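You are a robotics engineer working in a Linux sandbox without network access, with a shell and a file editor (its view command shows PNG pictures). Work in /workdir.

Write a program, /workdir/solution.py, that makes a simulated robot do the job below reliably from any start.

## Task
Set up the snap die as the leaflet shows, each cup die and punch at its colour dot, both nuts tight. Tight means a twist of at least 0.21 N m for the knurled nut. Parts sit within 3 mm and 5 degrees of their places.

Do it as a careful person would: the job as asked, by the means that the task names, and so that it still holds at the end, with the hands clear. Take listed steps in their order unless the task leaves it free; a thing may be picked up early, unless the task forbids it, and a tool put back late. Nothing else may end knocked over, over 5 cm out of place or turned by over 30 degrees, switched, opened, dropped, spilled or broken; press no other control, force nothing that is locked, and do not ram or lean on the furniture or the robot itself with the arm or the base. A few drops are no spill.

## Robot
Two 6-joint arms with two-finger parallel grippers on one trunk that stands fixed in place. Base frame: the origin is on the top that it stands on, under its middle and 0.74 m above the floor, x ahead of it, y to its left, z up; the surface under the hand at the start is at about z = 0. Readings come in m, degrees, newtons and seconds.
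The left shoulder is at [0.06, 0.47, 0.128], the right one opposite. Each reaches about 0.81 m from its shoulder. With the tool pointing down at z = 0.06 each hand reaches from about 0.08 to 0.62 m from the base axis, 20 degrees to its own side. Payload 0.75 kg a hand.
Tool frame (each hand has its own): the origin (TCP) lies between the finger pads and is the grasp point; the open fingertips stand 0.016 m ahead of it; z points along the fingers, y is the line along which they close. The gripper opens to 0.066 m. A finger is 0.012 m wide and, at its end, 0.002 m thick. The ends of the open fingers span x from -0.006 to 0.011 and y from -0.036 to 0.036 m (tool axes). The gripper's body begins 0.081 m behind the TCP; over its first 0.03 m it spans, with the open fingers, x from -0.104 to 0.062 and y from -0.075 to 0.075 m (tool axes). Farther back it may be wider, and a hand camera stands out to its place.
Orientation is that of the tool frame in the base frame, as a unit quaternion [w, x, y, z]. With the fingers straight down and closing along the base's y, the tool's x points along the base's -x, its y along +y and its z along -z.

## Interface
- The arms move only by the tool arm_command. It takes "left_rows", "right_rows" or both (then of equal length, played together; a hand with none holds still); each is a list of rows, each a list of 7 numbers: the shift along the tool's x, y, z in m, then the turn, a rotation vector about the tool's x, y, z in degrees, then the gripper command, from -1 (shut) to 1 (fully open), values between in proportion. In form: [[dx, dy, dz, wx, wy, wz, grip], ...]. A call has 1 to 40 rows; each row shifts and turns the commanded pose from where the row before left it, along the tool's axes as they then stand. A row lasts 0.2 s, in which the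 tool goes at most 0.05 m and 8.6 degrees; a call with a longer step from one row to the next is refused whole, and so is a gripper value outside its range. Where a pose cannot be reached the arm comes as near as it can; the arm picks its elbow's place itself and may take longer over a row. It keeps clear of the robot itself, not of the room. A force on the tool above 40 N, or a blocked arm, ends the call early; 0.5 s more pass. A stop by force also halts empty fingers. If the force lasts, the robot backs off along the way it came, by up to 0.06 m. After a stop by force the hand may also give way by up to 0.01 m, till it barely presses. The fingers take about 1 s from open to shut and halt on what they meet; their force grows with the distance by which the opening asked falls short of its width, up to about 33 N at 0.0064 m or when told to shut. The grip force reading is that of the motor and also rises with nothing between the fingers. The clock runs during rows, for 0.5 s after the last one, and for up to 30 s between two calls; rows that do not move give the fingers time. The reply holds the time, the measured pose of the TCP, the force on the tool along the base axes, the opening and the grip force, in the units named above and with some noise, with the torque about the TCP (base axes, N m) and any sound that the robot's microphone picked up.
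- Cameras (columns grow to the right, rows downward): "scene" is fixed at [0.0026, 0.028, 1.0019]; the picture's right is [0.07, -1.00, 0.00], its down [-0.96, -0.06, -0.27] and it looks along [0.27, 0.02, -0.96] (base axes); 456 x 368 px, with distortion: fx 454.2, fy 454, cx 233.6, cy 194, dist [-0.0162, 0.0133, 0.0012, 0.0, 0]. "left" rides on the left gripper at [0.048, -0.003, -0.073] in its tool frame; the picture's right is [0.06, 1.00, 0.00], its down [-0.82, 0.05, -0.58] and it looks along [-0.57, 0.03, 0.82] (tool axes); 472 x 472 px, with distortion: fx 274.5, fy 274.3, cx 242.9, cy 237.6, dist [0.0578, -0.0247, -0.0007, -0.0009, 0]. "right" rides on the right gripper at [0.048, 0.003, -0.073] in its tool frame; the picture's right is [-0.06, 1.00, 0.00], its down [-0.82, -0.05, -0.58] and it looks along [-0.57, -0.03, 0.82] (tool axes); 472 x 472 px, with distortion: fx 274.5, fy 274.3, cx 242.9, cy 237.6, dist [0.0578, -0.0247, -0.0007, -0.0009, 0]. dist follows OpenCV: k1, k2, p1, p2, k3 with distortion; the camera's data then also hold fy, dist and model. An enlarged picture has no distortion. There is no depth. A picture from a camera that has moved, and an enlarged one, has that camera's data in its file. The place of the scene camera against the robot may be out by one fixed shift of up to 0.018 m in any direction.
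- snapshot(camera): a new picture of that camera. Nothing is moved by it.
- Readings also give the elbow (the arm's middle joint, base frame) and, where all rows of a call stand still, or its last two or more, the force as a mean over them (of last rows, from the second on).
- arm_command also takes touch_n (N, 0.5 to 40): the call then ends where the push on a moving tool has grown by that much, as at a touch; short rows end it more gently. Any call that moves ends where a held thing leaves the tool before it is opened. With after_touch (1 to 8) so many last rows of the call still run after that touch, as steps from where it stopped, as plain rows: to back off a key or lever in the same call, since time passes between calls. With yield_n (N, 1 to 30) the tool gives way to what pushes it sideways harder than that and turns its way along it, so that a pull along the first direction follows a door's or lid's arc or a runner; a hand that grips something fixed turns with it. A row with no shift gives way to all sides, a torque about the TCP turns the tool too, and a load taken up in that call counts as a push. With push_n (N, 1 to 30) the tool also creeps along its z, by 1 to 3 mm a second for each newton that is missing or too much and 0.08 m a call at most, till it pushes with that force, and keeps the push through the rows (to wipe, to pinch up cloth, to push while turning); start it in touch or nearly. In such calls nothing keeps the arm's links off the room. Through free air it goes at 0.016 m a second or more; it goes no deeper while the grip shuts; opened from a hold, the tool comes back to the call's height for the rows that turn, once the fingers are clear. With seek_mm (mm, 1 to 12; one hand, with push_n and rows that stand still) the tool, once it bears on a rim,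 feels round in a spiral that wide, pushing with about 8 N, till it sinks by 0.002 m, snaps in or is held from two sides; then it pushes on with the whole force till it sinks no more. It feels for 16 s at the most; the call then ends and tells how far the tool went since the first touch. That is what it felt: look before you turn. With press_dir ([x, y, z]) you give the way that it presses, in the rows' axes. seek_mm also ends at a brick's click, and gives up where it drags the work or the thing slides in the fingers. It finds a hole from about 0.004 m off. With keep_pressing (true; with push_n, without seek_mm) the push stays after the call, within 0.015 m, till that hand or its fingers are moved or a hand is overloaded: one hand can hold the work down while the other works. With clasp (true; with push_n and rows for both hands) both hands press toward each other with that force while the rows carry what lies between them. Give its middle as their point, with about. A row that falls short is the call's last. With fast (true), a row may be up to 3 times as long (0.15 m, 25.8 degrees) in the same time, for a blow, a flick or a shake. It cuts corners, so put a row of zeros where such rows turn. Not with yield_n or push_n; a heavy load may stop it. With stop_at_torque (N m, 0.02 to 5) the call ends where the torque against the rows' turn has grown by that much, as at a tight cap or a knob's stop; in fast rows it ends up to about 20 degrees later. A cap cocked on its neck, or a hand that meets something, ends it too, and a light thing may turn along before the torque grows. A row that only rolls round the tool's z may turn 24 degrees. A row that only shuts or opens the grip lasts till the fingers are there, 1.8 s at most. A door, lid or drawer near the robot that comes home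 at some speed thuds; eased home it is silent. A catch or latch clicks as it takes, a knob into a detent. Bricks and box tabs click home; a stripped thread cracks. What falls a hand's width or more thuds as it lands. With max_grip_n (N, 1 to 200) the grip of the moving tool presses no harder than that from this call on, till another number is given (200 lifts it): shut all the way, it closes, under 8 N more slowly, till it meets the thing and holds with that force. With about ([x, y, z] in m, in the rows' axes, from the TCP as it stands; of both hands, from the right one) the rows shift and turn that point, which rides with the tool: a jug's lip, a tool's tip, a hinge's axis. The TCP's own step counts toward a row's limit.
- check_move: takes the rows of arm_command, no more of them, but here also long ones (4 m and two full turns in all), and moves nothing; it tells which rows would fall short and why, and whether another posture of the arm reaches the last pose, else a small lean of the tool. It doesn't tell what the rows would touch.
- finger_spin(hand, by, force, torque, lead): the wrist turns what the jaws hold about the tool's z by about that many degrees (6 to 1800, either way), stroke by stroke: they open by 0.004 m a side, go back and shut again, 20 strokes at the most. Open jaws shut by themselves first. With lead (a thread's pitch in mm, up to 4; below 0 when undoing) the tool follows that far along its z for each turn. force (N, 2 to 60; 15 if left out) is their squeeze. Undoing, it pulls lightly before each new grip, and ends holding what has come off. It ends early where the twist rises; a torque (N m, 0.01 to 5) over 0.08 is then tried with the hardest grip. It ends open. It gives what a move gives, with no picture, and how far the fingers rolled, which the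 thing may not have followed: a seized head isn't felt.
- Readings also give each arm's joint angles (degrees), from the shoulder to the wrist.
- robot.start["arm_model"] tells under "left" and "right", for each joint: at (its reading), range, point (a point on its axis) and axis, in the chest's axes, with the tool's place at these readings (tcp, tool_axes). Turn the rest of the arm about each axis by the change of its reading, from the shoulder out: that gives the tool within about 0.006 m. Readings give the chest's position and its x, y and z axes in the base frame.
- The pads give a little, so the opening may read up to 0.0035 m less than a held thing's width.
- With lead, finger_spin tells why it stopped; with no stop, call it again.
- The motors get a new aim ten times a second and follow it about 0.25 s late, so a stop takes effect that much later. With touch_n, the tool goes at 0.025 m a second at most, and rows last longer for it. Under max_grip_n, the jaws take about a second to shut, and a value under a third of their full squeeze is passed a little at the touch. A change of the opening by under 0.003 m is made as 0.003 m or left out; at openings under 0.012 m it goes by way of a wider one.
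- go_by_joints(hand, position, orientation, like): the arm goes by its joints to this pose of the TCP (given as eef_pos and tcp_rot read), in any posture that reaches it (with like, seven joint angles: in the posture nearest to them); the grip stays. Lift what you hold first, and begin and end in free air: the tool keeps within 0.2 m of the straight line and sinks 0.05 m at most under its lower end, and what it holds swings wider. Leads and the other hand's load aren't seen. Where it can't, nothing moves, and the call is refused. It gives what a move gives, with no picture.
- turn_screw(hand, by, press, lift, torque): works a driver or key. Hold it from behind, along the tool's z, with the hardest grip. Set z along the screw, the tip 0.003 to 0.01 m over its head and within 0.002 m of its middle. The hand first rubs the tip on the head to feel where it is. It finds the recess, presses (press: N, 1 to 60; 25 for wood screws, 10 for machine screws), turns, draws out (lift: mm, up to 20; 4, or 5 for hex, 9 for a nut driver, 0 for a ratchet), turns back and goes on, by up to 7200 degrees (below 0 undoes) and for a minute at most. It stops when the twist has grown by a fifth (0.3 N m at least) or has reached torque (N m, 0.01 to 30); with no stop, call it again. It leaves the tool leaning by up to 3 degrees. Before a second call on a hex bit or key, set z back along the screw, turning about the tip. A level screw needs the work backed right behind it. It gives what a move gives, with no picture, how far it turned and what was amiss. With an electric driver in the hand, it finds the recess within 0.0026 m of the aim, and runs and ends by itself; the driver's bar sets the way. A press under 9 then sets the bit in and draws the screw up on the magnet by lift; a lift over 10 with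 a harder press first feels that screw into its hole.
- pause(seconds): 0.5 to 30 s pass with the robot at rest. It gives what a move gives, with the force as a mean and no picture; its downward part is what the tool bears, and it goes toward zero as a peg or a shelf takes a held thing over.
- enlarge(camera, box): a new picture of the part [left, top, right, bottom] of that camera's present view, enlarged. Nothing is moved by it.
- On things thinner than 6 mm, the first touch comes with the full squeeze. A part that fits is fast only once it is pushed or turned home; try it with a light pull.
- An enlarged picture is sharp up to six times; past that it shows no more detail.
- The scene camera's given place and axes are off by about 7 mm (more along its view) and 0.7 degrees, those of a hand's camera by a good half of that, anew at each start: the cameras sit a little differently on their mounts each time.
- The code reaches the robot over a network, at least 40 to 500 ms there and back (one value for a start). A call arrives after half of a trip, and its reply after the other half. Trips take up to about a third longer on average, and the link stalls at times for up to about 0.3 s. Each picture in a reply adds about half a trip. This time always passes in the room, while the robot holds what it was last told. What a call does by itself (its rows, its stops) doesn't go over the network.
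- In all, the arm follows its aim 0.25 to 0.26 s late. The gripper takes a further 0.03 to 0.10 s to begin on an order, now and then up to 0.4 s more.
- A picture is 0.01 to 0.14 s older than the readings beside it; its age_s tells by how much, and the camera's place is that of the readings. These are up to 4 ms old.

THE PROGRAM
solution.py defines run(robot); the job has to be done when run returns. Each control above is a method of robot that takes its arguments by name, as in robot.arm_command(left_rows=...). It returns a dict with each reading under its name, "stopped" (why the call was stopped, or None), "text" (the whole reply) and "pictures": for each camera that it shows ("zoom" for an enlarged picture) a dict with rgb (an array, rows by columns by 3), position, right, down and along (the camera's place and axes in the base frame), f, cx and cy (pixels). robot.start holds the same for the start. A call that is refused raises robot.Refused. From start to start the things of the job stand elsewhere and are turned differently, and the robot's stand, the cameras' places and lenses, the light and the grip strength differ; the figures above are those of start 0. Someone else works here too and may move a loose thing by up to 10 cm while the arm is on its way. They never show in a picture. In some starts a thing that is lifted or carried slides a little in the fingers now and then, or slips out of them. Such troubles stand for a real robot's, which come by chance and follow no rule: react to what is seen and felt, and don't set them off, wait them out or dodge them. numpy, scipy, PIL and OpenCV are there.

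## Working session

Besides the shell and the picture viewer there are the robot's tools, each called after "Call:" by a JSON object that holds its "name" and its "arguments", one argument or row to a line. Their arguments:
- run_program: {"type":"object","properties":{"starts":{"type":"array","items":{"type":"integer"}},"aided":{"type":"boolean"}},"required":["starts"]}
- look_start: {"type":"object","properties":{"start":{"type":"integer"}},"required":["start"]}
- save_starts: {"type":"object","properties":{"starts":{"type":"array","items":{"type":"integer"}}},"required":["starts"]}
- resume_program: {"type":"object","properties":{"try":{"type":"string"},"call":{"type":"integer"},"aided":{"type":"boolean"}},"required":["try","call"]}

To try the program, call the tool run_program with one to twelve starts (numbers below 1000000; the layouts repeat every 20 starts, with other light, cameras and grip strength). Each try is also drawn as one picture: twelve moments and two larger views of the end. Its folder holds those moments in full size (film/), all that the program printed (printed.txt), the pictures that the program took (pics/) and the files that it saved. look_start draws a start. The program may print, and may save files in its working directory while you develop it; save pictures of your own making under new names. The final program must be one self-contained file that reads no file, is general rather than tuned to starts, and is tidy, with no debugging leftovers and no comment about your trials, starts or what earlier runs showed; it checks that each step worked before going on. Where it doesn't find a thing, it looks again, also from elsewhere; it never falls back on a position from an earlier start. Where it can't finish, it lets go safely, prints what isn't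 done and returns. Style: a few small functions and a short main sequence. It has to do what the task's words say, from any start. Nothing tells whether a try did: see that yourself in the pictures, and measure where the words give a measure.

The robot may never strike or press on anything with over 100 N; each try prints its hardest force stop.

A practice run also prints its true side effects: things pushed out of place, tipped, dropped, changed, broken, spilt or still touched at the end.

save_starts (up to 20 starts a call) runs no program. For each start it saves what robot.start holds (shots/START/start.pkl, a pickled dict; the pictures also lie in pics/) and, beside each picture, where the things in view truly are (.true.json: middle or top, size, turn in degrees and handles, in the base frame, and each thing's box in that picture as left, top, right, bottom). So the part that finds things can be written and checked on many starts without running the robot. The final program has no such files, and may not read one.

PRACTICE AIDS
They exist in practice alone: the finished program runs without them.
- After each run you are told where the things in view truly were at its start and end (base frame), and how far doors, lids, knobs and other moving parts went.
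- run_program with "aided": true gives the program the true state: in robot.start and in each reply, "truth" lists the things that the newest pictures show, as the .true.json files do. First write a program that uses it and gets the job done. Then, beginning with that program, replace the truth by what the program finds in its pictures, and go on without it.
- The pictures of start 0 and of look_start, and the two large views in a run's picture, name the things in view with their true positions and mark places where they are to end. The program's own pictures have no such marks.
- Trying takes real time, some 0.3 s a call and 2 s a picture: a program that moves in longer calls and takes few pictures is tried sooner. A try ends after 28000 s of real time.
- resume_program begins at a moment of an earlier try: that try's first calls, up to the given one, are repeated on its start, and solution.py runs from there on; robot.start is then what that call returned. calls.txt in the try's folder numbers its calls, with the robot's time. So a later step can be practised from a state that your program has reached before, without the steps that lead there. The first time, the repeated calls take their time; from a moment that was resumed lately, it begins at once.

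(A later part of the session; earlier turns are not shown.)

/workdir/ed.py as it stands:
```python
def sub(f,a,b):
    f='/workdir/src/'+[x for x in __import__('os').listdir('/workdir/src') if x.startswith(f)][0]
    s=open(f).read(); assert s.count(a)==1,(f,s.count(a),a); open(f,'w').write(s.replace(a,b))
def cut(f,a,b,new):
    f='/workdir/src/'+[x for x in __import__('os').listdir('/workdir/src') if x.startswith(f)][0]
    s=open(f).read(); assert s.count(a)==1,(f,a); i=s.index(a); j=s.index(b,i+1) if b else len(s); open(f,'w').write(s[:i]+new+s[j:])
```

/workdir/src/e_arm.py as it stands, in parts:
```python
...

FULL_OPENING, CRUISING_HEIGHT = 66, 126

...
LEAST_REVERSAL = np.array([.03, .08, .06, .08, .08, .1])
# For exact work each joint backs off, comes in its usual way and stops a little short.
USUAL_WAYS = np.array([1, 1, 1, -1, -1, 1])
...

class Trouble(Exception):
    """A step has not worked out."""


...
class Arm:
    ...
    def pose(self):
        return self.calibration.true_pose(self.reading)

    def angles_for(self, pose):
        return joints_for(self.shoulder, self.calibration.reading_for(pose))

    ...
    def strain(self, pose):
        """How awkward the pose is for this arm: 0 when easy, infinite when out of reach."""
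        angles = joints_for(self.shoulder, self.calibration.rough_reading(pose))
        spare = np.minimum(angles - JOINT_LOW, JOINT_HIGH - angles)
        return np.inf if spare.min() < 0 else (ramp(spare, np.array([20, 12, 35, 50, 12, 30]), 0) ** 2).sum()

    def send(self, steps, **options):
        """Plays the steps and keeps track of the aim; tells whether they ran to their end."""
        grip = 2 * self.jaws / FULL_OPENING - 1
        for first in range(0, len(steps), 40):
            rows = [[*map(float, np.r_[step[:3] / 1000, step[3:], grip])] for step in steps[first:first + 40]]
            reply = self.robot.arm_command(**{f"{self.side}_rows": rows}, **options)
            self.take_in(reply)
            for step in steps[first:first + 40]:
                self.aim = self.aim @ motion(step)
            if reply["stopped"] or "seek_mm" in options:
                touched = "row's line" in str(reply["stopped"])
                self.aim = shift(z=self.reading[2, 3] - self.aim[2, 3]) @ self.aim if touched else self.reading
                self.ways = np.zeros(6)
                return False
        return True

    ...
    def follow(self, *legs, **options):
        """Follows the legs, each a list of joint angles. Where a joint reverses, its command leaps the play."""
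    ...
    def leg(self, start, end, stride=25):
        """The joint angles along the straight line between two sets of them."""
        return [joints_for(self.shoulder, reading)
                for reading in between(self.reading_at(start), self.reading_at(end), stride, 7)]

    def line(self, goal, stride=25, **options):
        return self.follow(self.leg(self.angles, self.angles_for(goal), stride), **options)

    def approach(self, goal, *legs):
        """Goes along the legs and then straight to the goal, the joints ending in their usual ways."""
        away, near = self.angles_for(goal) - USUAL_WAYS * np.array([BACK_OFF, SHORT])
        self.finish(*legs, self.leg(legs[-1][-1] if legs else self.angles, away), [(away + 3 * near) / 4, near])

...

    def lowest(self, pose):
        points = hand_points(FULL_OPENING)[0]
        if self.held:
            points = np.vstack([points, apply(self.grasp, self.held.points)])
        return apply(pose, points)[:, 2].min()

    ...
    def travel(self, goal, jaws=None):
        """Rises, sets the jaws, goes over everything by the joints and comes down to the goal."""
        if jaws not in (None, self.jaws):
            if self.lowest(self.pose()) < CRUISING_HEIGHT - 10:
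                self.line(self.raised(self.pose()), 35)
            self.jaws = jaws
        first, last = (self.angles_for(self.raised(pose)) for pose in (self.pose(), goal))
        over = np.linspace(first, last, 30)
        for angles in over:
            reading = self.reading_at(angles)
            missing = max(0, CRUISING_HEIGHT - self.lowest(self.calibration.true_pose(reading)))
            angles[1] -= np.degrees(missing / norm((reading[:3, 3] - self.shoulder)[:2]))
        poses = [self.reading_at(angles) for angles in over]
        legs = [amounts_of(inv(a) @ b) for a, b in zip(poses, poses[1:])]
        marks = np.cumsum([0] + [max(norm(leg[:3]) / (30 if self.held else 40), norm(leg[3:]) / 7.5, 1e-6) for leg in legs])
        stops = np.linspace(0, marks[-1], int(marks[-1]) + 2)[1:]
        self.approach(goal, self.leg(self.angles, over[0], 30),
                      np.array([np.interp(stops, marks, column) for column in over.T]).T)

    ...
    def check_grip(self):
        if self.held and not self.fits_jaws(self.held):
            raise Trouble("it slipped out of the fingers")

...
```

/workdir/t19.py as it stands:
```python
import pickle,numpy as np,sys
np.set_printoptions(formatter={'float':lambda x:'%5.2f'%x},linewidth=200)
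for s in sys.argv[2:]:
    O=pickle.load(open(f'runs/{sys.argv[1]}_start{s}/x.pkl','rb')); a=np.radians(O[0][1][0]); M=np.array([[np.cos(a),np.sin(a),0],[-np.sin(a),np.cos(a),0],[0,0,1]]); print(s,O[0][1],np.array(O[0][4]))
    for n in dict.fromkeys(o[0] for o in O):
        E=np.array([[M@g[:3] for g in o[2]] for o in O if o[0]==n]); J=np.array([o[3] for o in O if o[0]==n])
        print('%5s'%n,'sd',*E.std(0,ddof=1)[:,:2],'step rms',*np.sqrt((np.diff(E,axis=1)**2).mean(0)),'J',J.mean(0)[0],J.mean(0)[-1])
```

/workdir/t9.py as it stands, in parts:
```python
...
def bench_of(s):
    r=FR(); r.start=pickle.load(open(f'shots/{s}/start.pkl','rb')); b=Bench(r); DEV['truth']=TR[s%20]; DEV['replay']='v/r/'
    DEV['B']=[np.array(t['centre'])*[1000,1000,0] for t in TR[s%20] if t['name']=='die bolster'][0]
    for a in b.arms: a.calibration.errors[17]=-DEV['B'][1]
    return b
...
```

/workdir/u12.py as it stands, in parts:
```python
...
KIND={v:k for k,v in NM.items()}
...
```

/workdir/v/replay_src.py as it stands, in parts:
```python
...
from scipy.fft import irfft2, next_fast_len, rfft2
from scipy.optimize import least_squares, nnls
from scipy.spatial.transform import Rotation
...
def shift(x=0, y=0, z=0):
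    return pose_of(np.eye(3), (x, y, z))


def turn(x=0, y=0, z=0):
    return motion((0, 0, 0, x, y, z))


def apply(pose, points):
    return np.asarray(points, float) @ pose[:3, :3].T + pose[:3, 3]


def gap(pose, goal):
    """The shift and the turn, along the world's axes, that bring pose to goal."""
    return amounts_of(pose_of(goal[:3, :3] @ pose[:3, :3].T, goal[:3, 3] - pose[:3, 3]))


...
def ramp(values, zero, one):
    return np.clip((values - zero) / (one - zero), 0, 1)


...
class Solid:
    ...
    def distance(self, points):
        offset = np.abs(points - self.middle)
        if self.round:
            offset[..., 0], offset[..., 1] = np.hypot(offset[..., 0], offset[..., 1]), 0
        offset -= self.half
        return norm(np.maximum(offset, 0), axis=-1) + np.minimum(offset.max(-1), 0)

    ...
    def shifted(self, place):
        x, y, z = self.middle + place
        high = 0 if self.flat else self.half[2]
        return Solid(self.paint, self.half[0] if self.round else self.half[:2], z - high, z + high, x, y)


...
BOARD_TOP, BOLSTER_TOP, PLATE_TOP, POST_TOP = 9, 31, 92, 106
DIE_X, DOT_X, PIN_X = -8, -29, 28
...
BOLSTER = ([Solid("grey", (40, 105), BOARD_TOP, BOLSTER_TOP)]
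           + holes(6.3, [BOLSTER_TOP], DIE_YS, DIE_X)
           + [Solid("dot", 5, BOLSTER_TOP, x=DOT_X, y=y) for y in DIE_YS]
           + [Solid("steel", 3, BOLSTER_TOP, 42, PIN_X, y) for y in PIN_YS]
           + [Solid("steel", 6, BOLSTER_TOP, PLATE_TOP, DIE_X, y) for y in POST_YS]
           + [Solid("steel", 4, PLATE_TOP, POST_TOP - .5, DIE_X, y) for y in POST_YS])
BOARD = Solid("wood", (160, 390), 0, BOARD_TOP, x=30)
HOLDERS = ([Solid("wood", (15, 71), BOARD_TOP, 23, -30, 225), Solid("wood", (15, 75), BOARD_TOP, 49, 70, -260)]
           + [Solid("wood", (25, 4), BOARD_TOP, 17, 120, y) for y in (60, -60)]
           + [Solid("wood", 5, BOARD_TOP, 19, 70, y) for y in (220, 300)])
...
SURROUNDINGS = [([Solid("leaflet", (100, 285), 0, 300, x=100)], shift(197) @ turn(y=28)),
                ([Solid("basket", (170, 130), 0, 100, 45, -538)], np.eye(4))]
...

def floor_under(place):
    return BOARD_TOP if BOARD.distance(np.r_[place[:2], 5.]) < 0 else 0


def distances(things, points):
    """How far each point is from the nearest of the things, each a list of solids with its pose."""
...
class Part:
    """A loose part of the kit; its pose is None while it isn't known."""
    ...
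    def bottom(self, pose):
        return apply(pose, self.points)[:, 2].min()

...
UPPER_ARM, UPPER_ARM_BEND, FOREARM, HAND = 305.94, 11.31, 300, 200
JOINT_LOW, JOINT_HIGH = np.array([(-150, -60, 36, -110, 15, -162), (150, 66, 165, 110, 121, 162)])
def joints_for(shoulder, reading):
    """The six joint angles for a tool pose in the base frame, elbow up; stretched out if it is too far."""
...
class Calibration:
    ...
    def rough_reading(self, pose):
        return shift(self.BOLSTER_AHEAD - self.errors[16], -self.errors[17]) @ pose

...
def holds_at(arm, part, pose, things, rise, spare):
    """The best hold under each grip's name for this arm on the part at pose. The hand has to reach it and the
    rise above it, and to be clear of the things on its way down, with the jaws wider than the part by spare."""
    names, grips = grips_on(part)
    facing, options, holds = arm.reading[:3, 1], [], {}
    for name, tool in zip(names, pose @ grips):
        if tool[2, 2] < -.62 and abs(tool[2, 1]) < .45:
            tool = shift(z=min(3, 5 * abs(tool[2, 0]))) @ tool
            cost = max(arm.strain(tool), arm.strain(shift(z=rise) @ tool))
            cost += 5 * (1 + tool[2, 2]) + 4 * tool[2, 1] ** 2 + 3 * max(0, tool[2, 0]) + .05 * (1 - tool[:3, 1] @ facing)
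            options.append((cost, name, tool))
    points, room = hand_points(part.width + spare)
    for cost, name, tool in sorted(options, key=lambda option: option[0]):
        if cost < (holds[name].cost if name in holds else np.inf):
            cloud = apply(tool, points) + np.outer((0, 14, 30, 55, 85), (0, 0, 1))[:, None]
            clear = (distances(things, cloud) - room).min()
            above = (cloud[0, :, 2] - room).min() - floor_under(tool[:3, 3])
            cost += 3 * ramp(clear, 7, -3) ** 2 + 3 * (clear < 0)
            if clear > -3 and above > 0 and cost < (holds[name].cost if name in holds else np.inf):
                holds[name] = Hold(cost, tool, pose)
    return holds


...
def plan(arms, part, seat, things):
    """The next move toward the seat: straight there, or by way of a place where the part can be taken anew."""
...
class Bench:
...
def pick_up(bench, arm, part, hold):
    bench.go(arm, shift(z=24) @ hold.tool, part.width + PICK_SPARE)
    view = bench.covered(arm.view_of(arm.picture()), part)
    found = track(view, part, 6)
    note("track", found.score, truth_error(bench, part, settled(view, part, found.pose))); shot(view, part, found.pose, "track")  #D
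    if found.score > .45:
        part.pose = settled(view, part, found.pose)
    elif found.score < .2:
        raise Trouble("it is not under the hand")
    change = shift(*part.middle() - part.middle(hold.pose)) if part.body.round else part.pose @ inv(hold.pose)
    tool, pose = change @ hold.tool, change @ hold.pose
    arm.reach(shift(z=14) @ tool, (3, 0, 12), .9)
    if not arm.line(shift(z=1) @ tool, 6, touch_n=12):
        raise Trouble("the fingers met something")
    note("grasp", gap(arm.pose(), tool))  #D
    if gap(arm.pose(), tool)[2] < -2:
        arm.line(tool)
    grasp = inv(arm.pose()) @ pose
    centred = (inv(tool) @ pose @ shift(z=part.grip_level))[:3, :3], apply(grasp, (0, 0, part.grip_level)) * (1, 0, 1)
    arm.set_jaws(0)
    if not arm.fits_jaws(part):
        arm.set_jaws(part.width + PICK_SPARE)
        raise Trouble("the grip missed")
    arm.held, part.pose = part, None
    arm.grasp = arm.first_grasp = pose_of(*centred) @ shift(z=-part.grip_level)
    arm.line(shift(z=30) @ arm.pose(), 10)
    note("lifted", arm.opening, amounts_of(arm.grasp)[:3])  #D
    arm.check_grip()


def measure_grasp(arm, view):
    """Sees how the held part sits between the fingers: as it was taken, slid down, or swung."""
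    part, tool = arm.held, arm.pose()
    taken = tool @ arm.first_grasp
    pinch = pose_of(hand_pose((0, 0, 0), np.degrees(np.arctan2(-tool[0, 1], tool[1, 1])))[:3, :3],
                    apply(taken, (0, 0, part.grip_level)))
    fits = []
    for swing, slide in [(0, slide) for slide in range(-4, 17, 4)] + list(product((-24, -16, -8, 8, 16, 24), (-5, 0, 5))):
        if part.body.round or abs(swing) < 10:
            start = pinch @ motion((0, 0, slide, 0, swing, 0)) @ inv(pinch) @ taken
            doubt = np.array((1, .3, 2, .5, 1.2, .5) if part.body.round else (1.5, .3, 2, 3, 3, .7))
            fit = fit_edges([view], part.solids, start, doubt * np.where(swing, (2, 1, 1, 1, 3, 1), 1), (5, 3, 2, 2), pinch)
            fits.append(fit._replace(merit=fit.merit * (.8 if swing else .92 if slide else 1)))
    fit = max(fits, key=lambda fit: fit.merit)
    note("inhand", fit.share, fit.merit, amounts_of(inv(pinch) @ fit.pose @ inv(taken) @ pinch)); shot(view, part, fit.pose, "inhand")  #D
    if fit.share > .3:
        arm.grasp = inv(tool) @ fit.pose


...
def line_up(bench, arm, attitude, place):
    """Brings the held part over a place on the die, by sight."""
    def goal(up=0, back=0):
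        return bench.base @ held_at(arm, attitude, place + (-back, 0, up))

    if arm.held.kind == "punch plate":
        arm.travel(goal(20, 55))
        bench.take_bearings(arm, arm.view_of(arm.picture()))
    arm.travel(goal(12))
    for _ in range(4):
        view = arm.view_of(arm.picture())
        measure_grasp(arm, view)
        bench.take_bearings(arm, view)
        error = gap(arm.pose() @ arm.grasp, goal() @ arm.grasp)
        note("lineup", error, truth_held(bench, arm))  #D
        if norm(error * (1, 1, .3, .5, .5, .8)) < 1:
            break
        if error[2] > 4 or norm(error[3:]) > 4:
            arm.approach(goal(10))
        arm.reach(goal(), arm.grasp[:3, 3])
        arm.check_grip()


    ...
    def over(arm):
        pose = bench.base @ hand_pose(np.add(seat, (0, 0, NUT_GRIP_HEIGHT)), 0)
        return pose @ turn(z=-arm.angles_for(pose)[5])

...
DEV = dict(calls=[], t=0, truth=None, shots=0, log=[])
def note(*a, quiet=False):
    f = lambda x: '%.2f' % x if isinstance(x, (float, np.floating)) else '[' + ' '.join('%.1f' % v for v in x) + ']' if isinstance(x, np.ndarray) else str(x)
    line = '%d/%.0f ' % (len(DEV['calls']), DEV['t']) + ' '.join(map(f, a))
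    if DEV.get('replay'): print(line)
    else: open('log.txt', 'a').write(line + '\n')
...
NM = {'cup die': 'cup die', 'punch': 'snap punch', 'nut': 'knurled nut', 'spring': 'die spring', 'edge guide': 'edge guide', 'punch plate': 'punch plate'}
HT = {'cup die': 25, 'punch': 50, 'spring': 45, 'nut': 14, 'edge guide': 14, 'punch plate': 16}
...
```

```bash
cd /workdir; python t19.py 016 3 7 8
```

```text
3 [-62.53 31.35 62.90 -1.88 73.71  7.69] [ 0.00  1.00  2.40  3.70]
  cur sd [ 0.69  0.74] [ 0.68  0.75] [ 0.67  0.76] [ 0.68  0.71] step rms [ 0.10  0.09  0.44] [ 0.26  0.21  0.46] [ 0.14  0.20  0.44] J [ 0.08 -0.03 -0.10  0.10  0.13 -0.20] [ 0.13  0.01  0.04  0.06  0.05 -0.16]
 slow sd [ 0.23  0.45] [ 0.26  0.47] [ 0.16  0.53] [ 0.16  0.46] step rms [ 0.14  0.12  0.32] [ 0.23  0.15  0.47] [ 0.11  0.10  0.64] J [ 0.13 -0.08 -0.01  0.04  0.04 -0.12] [ 0.15  0.04  0.02  0.04  0.08 -0.16]
   d1 sd [ 0.66  0.66] [ 0.61  0.67] [ 0.57  0.62] [ 0.58  0.60] step rms [ 0.10  0.05  0.16] [ 0.11  0.12  0.24] [ 0.08  0.06  0.25] J [ 0.06  0.14 -0.31  0.13  0.30 -0.10] [ 0.07  0.19 -0.29  0.12  0.27 -0.14]
   d2 sd [ 0.45  0.67] [ 0.43  0.65] [ 0.44  0.61] [ 0.44  0.61] step rms [ 0.06  0.07  0.11] [ 0.08  0.06  0.15] [ 0.05  0.04  0.11] J [ 0.13  0.12 -0.18  0.16  0.29 -0.08] [ 0.12  0.15 -0.18  0.16  0.26 -0.11]
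7 [62.69 32.05 61.64  1.63 74.73 -7.66] [ 0.00  1.00  2.50  3.90]
  cur sd [ 0.64  0.67] [ 0.73  0.60] [ 0.70  0.56] [ 0.58  0.59] step rms [ 0.20  0.25  0.69] [ 0.25  0.16  0.49] [ 0.22  0.14  0.65] J [-0.04 -0.35  0.55 -0.27 -0.47 -0.14] [-0.01 -0.20  0.57 -0.27 -0.43 -0.15]
 slow sd [ 0.58  0.47] [ 0.60  0.54] [ 0.71  0.54] [ 0.74  0.51] step rms [ 0.19  0.21  0.61] [ 0.30  0.28  1.14] [ 0.10  0.14  0.34] J [-0.01 -0.47  0.91 -0.24 -0.71 -0.13] [ 0.05 -0.36  1.02 -0.31 -0.78 -0.03]
   d1 sd [ 0.56  0.89] [ 0.52  0.88] [ 0.59  0.87] [ 0.53  0.81] step rms [ 0.11  0.08  0.21] [ 0.09  0.10  0.26] [ 0.09  0.09  0.23] J [ 0.01 -0.14  0.43 -0.18 -0.32 -0.01] [ 0.01 -0.08  0.43 -0.20 -0.35 -0.02]
   d2 sd [ 0.41  0.91] [ 0.46  0.88] [ 0.49  0.89] [ 0.57  0.79] step rms [ 0.14  0.07  0.13] [ 0.13  0.12  0.20] [ 0.18  0.15  0.11] J [ 0.05 -0.10  0.63 -0.22 -0.46 -0.02] [ 0.05 -0.05  0.58 -0.23 -0.48  0.00]
8 [62.66 31.94 61.82  1.64 74.65 -7.69] [ 0.00  0.70  2.00  3.10]
  cur sd [ 0.48  0.46] [ 0.55  0.59] [ 0.51  0.58] [ 0.45  0.60] step rms [ 0.20  0.28  0.60] [ 0.17  0.08  0.42] [ 0.20  0.10  0.61] J [ 0.05 -0.64  0.84 -0.25 -0.63 -0.06] [ 0.07 -0.52  0.91 -0.26 -0.62 -0.05]
 slow sd [ 0.75  0.39] [ 0.70  0.42] [ 0.57  0.40] [ 0.65  0.41] step rms [ 0.14  0.06  0.31] [ 0.19  0.15  0.41] [ 0.20  0.17  0.42] J [ 0.10 -0.70  1.20 -0.30 -0.97  0.00] [ 0.13 -0.67  1.32 -0.32 -1.03  0.03]
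   d1 sd [ 0.54  0.53] [ 0.54  0.51] [ 0.50  0.46] [ 0.53  0.44] step rms [ 0.07  0.07  0.08] [ 0.09  0.09  0.13] [ 0.06  0.07  0.15] J [ 0.11 -0.45  0.84 -0.36 -0.56  0.21] [ 0.11 -0.41  0.82 -0.34 -0.58  0.18]
   d2 sd [ 0.65  0.50] [ 0.59  0.49] [ 0.57  0.49] [ 0.48  0.48] step rms [ 0.07  0.03  0.10] [ 0.06  0.07  0.18] [ 0.10  0.07  0.10] J [ 0.14 -0.25  0.67 -0.37 -0.44  0.15] [ 0.15 -0.24  0.69 -0.38 -0.47  0.16]
```

```bash
cd /workdir; python - <<'E'
from ed import *
cut('e','''# For exact work each joint backs off''','''

class Trouble''','''# For exact work each joint backs off by this much and creeps in again, always from the same side.
BACK_OFF = np.array([.35, .8, .6, -.5, -.7, .6])
''')
cut('e','''    def approach(self, goal, *legs):''','''    def lowest(self, pose):''','''    def approach(self, goal, *legs, learning=.5):
        """Goes along the legs and creeps up to the goal, in free air; learns from where the joints come to rest."""
        end = self.angles_for(goal)
        creep = np.linspace(end - BACK_OFF, end, 7)
        if not self.follow(*legs, self.leg(legs[-1][-1] if legs else self.angles, creep[0]), creep[1:]):
            self.check_grip()
            raise Trouble("the arm was stopped on its way")
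        self.trim = self.trim + learning * np.clip(end - self.angles, -1.5, 1.5)

    def reach(self, goal, point=(0, 0, 0), within=.8):
        """Brings the tool, and above all this point of it, to the goal."""
        for learning in (.6, .5, .4, .3):
            error = gap(self.pose() @ shift(*point), goal @ shift(*point))
            note("  reach", error, self.trim, quiet=True)  #D
            if norm(error * (1, 1, .25, .5, .5, .7)) < within:
                break
            self.approach(goal, learning=learning)

''')
sub('e','''np.array([np.interp(stops, marks, column) for column in over.T]).T)''','''np.array([np.interp(stops, marks, column) for column in over.T]).T, learning=.8)''')
sub('e','''            if reply["stopped"] or "seek_mm" in options:''','''            if reply["stopped"] or "seek_mm" in options or "out of reach" in reply["text"]:''')
sub('e','''        angles = joints_for(self.shoulder, self.calibration.rough_reading(pose))
        spare = np.minimum(angles - JOINT_LOW, JOINT_HIGH - angles)
        return np.inf if spare.min() < 0 else (ramp(spare, np.array([20, 12, 35, 50, 12, 30]), 0) ** 2).sum()
''','''        reading = self.calibration.rough_reading(pose)
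        angles, wrist = joints_for(self.shoulder, reading), apply(reading, (0, 0, -HAND))
        from_trunk = norm(np.linspace(self.shoulder[:2], wrist[:2], 16), axis=1).min() - TRUNK_ROOM
        spare = np.r_[np.minimum(angles - JOINT_LOW, JOINT_HIGH - angles), from_trunk]
        return np.inf if spare.min() < 0 else (ramp(spare, np.array([20, 12, 35, 50, 12, 30, 30]), 0) ** 2).sum()
''')
sub('e','FULL_OPENING, CRUISING_HEIGHT = 66, 126','FULL_OPENING, CRUISING_HEIGHT, TRUNK_ROOM = 66, 126, 110')
sub('a','least_squares, nnls','least_squares')
sub('a','''def floor_under(place):
    return BOARD_TOP if BOARD.distance(np.r_[place[:2], 5.]) < 0 else 0
''','''def floor_under(points):
    return BOARD_TOP * (BOARD.distance(points * (1, 1, 0) + (0, 0, BOARD_TOP / 2)) < 0)
''')
sub('f','above = (cloud[0, :, 2] - room).min() - floor_under(tool[:3, 3])','above = (cloud[0, :, 2] - room - floor_under(cloud[0])).min()')
sub('h','(1.5, .3, 2, 3, 3, .7)','(1.5, .3, 2, part.width / 15, 3, .7)')
sub('h','arm.reach(shift(z=14) @ tool, (3, 0, 12), .9)','arm.reach(shift(z=14) @ tool, (3, 0, 12), 1.2)')
sub('h','if norm(error * (1, 1, .3, .5, .5, .8)) < 1:','if norm(error * (1, 1, .25, .5, .5, .7)) < 1.1:')
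sub('h','''        if error[2] > 4 or norm(error[3:]) > 4:
            arm.approach(goal(10))
''','''        if error[2] > 4 or norm(error[3:]) > 4:
            arm.approach(goal(10))
''')
E
grep -n "floor_under\|USUAL\|SHORT\|\.finish" src/*.py; cat > t20.py <<'E'
# plan offline from truth for every layout
from t9 import *
import re
def truth_pose(t):
    k=KIND[t['name']]; c=np.array(t['centre'])*1000-DEV['B']; return k,c,t['tilt'],t.get('yaw',t.get('turn'))
print(TR[8][0])
E
python t20.py; sed -n 1,40p t7.py
```

```text
src/a_shapes.py:181:def floor_under(points):
src/f_plan.py:37:            above = (cloud[0, :, 2] - room - floor_under(cloud[0])).min()
{'name': 'cup die', 'centre': [0.178, 0.252, 0.013], 'size': [0.02, 0.02, 0.025], 'yaw': 93.0, 'tilt': 0, 'foot_top_z': [0.0, 0.025], 'box': [149, 224, 157, 232]}
from t4 import *
for f in 'e_arm f_plan'.split(): exec(open(f'/workdir/src/{f}.py').read())
class FR: pass
def setup(s):
    r=FR(); r.start=pickle.load(open(f'shots/{s}/start.pkl','rb')); T=TR[s%20]; yb=[t['centre'][1]*1000 for t in T if t['name']=='die bolster'][0]
    arms=[Arm(r,h) for h in('left','right')]
    for a in arms: a.calibration.errors[17]=-yb
    P=[]
    for k,c in [('cup die','red'),('edge guide','yellow'),('spring','blue'),('punch plate','dark'),('punch','red'),('nut','yellow')]:
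        for c0,tilt,yaw in sorted(true_of(s,k),key=lambda t:-t[0][1]):
            p=Part(k,c); att=np.eye(4) if p.body.round else turn(z=yaw-90)
            if tilt>=15: att=att@turn(y=tilt*(np.sign(att[0,0]) if k=='punch plate' else 1))
            hgt={'cup die':25,'punch':50,'spring':45,'nut':14,'edge guide':14,'punch plate':16}[k]
            p.pose=shift(*c0)@att@shift(z=-hgt/2); P.append(p)
    return arms,P
if __name__=='__main__':
  for s in map(int,sys.argv[1:]):
    arms,P=setup(s); fixed=list(BOLSTER); t0=time.time(); line=[]
    seats=[(DIE_X,-34),(DIE_X,34),(DIE_X,0),(PIN_X,0),(DIE_X,85),(DIE_X,-85),(DIE_X,0),(DIE_X,0),(DIE_X,-34),(DIE_X,34),(DIE_X,85),(DIE_X,-85)]
    for i,(p,xy) in enumerate(zip(P,seats)):
        seat=shift(*xy,p.seat_level); things=SURROUNDINGS+[(fixed+HOLDERS,np.eye(4))]+[(q.solids,q.pose) for q in P[i+1:]]; o=p.kind[-3:]
        for it in range(4):
            try: m=plan(arms,p,seat,things)
            except Trouble: o+=' FAIL'; break
            ln=lambda t:np.degrees(np.arcsin(-t[2,0]*0+np.clip(t[2,0],-1,1)))
            o+=' %s%.0f/%.0f:%.1f'%(m.arm.side[0],ln(m.pick.tool),ln(m.place.tool),m.pick.cost+m.place.cost)
            if m.to_seat: break
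            p.pose=m.place.pose
        fixed+=[so.shifted(seat[:3,3]) for so in p.solids]; line.append(o)
    print(s,*line,'%.0fs'%(time.time()-t0),sep='|')
```

```bash
cd /workdir; cat > t7.py <<'E'
from t9 import *
def setup(s):
    b=bench_of(s); P=[]
    for k,c in [('cup die','red'),('edge guide','yellow'),('spring','blue'),('punch plate','dark'),('punch','red'),('nut','yellow')]:
        for t in sorted([t for t in TR[s%20] if t['name']==NM[k]],key=lambda t:-t['centre'][1]):
            c0=np.array(t['centre'])*1000-DEV['B']; tilt,yaw=t['tilt'],t['yaw']
            p=Part(k,c); att=np.eye(4) if p.body.round else turn(z=yaw-90)
            if tilt>=15: att=att@turn(y=tilt*(np.sign(att[0,0]) if k=='punch plate' else 1))
            p.pose=shift(*c0)@att@shift(z=-HT[k]/2); P.append(p)
    return b.arms,P
if __name__=='__main__':
  for s in map(int,sys.argv[1:]):
    arms,P=setup(s); fixed=list(BOLSTER); t0=time.time(); line=[]
    seats=[(DIE_X,-34),(DIE_X,34),(DIE_X,0),(PIN_X,0),(DIE_X,85),(DIE_X,-85),(DIE_X,0),(DIE_X,0),(DIE_X,-34),(DIE_X,34),(DIE_X,85),(DIE_X,-85)]
    for i,(p,xy) in enumerate(zip(P,seats)):
        seat=shift(*xy,p.seat_level); things=SURROUNDINGS+[(fixed+HOLDERS,np.eye(4))]+[(q.solids,q.pose) for q in P[i+1:]]; o=p.kind[-3:]; worst=0
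        for it in range(4):
            m=plan(arms,p,seat,things)
            if m.arm is None: o+=' FAIL'; worst=99; break
            ln=lambda t:np.degrees(np.arcsin(np.clip(t[2,0],-1,1)))
            o+=' %s%.0f/%.0f:%.1f'%(m.arm.side[0],ln(m.pick.tool),ln(m.place.tool),m.pick.cost+m.place.cost); worst=max(worst,m.pick.cost+m.place.cost+2*it)
            if m.to_seat: break
            p.pose=m.place.pose
        fixed+=[so.shifted(seat[:3,3]) for so in p.solids]
        if worst>1.5: line.append(o)
    print(s,len(P),*line,'%.0fs'%(time.time()-t0),sep='|',flush=True)
E
(timeout 560 python t7.py 0 1 2 3 4 5 6 7 8 9 > o1 2>&1 &) ; timeout 560 python t7.py 10 11 12 13 14 15 16 17 18 19 > o2 2>&1; sleep 5; cat o1 o2
```

```text
0|12|nch r-23/-23:1.6|nut l-23/-23:1.7|11s
1|12|11s
2|12|ate l-7/-7:0.7 l-7/-7:0.7|14s
3|12|ing l-30/-30:2.1|10s
4|12|ing r-30/-30:1.9|10s
5|12|ing l-30/-30:2.1|10s
6|12|11s
7|12|ing l-30/-30:2.1|10s
8|12|die l45/-44:5.4 l-45/45:5.3|ide FAIL|ate r-15/-15:2.0 r-7/-7:0.7|41s
10|12|ing r-30/-30:2.0|10s
11|12|ing l-30/-30:2.1|11s
12|12|ing l-30/-30:2.1|10s
13|12|ing l-30/-30:2.1|10s
14|12|die r45/-45:5.2 r-45/45:5.3|ing l-30/-30:2.1|24s
15|12|ing l-30/-30:2.1|ate l-15/-15:0.8 r-0/-0:0.6|15s
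16|12|ing r-30/-30:1.8|11s
17|12|ing l-30/-30:2.1|11s
18|12|ing l-30/-30:2.1|10s
19|12|ing l-30/-30:2.1|11s
```

```bash
cd /workdir; python - <<'E'
from ed import *
sub('f','tool[2, 2] < -.62 and','tool[2, 2] < (-.62 if tool[2, 3] < 50 else -.35) and')
E
python t7.py 8 9; cat > t21.py <<'E'
from t7 import *
rng=np.random.default_rng(int(sys.argv[1]))
for n in range(5):
  for kind in('edge guide','punch','nut','spring','cup die'):
    s=int(rng.integers(20)); arms,P=setup(s); p=[q for q in P if q.kind==kind][0]; i=P.index(p)
    things=SURROUNDINGS+[(BOLSTER+HOLDERS,np.eye(4))]+[(q.solids,q.pose) for q in P[i+1:]]
    att={'edge guide':turn(y=90),'punch':turn(y=83),'nut':turn(y=rng.choice([180,38,180])),'spring':turn(y=90),'cup die':turn(y=90)}[kind]; att=turn(z=rng.uniform(0,360))@att
    for _ in range(999):
        xy=np.array([rng.uniform(-160,150),rng.uniform(-330,330)]); p.pose=shift(*xy,floor_under(np.r_[xy,0])-p.bottom(att))@att
        if distances(things,apply(p.pose,p.points)).min()>10: break
    seat=shift(*{'edge guide':(PIN_X,0),'punch':(DIE_X,0),'cup die':(DIE_X,0)}.get(kind,(DIE_X,85)),p.seat_level); o='%s %s '%(kind,xy.round()); t0=time.time()
    for it in range(4):
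        m=plan(arms,p,seat,things)
        if m.arm is None: o+=' FAIL'; break
        ln=lambda t:np.degrees(np.arcsin(np.clip(t[2,0],-1,1)))
        o+=' %s%.0f/%.0f:%.1f'%(m.arm.side[0],ln(m.pick.tool),ln(m.place.tool),m.pick.cost+m.place.cost)
        if m.to_seat: break
        p.pose=m.place.pose
    print(o,'%.0fs'%(time.time()-t0),flush=True)
E
(timeout 450 python t21.py 1 > o1 2>&1 &) ; timeout 450 python t21.py 2 > o2 2>&1; sleep 20; cat o1 o2 | sort
```

```text
8|12|die l45/-45:5.1 l29/-60:5.2|ide FAIL|ate r-15/-15:2.0 r-7/-7:0.7|47s
9|12|ing l-30/-30:2.1|15s
cup die [   2. -326.]  r38/-53:5.1 8s
cup die [   8. -147.]  r30/-60:4.8 8s
cup die [  55. -106.]  r29/-60:4.9 8s
cup die [ 139. -180.]  r-0/-0:0.0 r30/-60:4.8 15s
cup die [ 34. 127.]  l-0/-0:0.1 l30/-60:4.9 17s
cup die [ 34. 128.]  l29/-60:6.0 8s
cup die [ 85. 171.]  l30/-60:5.1 8s
cup die [-101. -276.]  r-0/-0:0.3 r30/-60:4.7 16s
cup die [-79. -52.]  r30/-60:4.8 9s
cup die [95. 31.]  r-7/-7:1.3 r30/-60:4.8 16s
edge guide [  -0. -254.]  r22/-68:5.3 l-60/30:5.7 20s
edge guide [  30. -142.]  r22/-68:5.2 l-60/30:5.9 21s
edge guide [ 140. -301.]  r-22/68:7.2 l-60/30:5.7 19s
edge guide [-102. -294.]  r22/-68:4.8 l-60/30:6.2 20s
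edge guide [-115.  296.]  l45/-45:5.2 r-68/22:4.9 20s
edge guide [-129. -305.]  r45/-45:6.2 r-68/22:4.9 21s
edge guide [-136.   -8.]  FAIL 9s
edge guide [-147. -135.]  r22/-68:5.3 l-60/30:4.9 20s
edge guide [-80. 174.]  l38/-53:6.0 r-60/30:4.9 20s
edge guide [-93.  92.]  r-45/45:5.4 r-60/30:4.9 18s
nut [  23. -314.]  r-45/45:5.1 r22/-67:4.8 11s
nut [ -34. -201.]  r0/-38:1.1 0s
nut [ -97. -157.]  r-45/45:5.1 r22/-67:4.8 11s
nut [ 39. 233.]  l-45/45:5.1 l22/-68:4.7 10s
nut [-121.  154.]  l-45/45:5.1 l22/-67:4.8 10s
nut [-126. -196.]  r45/-45:5.1 r30/-60:4.9 10s
nut [-126. -292.]  r45/-45:5.1 r30/-60:4.9 10s
nut [116. 182.]  l-38/-0:1.1 0s
nut [120. 242.]  l-45/45:5.1 l22/-67:4.8 11s
nut [121. 113.]  l-45/45:5.1 l22/-67:4.8 10s
punch [   3. -232.]  r-14/-15:1.4 r23/-60:4.1 12s
punch [  10. -139.]  r23/-60:4.2 6s
punch [ -39. -206.]  r15/-68:4.7 6s
punch [ 15. 179.]  l23/-60:4.3 6s
punch [ 22. 224.]  l23/-60:4.2 6s
punch [ 30. 275.]  l23/-60:4.2 6s
punch [-113.  -12.]  r15/-68:4.2 6s
punch [-156. -134.]  r15/-68:4.7 6s
punch [-41. 313.]  l23/-60:4.6 6s
punch [-66. -31.]  r23/-60:4.2 6s
spring [ -61. -298.]  r30/-60:4.8 7s
spring [ 96. 254.]  l29/-60:5.2 7s
spring [-10. 317.]  l23/-67:4.7 7s
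spring [-114.  211.]  l30/-60:4.8 6s
spring [-124.  309.]  l30/-60:4.8 7s
spring [-127. -261.]  r22/-67:4.8 7s
spring [-133. -162.]  FAIL 6s
spring [-154.  220.]  l29/-60:5.0 7s
spring [-63.  51.]  l22/-67:4.9 7s
spring [-88. 225.]  l23/-67:4.7 7s
```

```bash
cd /workdir; ls; wc -l src/*; cat build.py; cat ed.py
```

```text
T5.pkl
aim.py
build.py
cal.pkl
data
dev.py
dl.py
ds.pkl
dv.py
e2.py
e3.py
e4.py
e5.py
ed.py
efit.py
fr.pkl
g1.py
g2.py
g3.py
g3.txt
g4.py
g5.py
g6.py
hsv.pkl
mkds.py
mont.py
o1
o2
pc.py
pics
prof
replay.py
rp.py
runs
sh.py
shots
show.py
solution.py
src
start0
t1.py
t10.py
t11.py
t12.py
t13.py
t14.py
t15.py
t16.py
t17.py
t18.py
t19.py
t2.py
t20.py
t21.py
t3.py
t4.py
t5.py
t6.py
t7.py
t8.py
t9.py
tr.py
truth.pkl
u1.py
u10.py
u11.py
u12.py
u13.py
u14.py
u15.py
u16.py
u17.py
u2.py
u3.py
u4.py
u5.py
u6.py
u7.py
u8.py
u9.py
v
x1.py
x2.py
xlib.py
  235 src/a_shapes.py
  212 src/b_view.py
   79 src/c_model.py
  149 src/d_find.py
  194 src/e_arm.py
  101 src/f_plan.py
  166 src/g_bench.py
  303 src/h_job.py
 1439 total
# build.py dev|final [python lines for dev]
import sys,glob,re
s=''.join(open(f).read() for f in sorted(glob.glob('/workdir/src/*.py')))
if sys.argv[1]=='final': s=''.join(l for l in s.splitlines(True) if not l.rstrip().endswith('#D'))
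else: s+=open('/workdir/dev.py').read()+'\n'.join(sys.argv[2:])+'\n'
open('/workdir/solution.py','w').write(s); compile(s,'solution.py','exec')
def sub(f,a,b):
    f='/workdir/src/'+[x for x in __import__('os').listdir('/workdir/src') if x.startswith(f)][0]
    s=open(f).read(); assert s.count(a)==1,(f,s.count(a),a); open(f,'w').write(s.replace(a,b))
def cut(f,a,b,new):
    f='/workdir/src/'+[x for x in __import__('os').listdir('/workdir/src') if x.startswith(f)][0]
    s=open(f).read(); assert s.count(a)==1,(f,a); i=s.index(a); j=s.index(b,i+1) if b else len(s); open(f,'w').write(s[:i]+new+s[j:])
```

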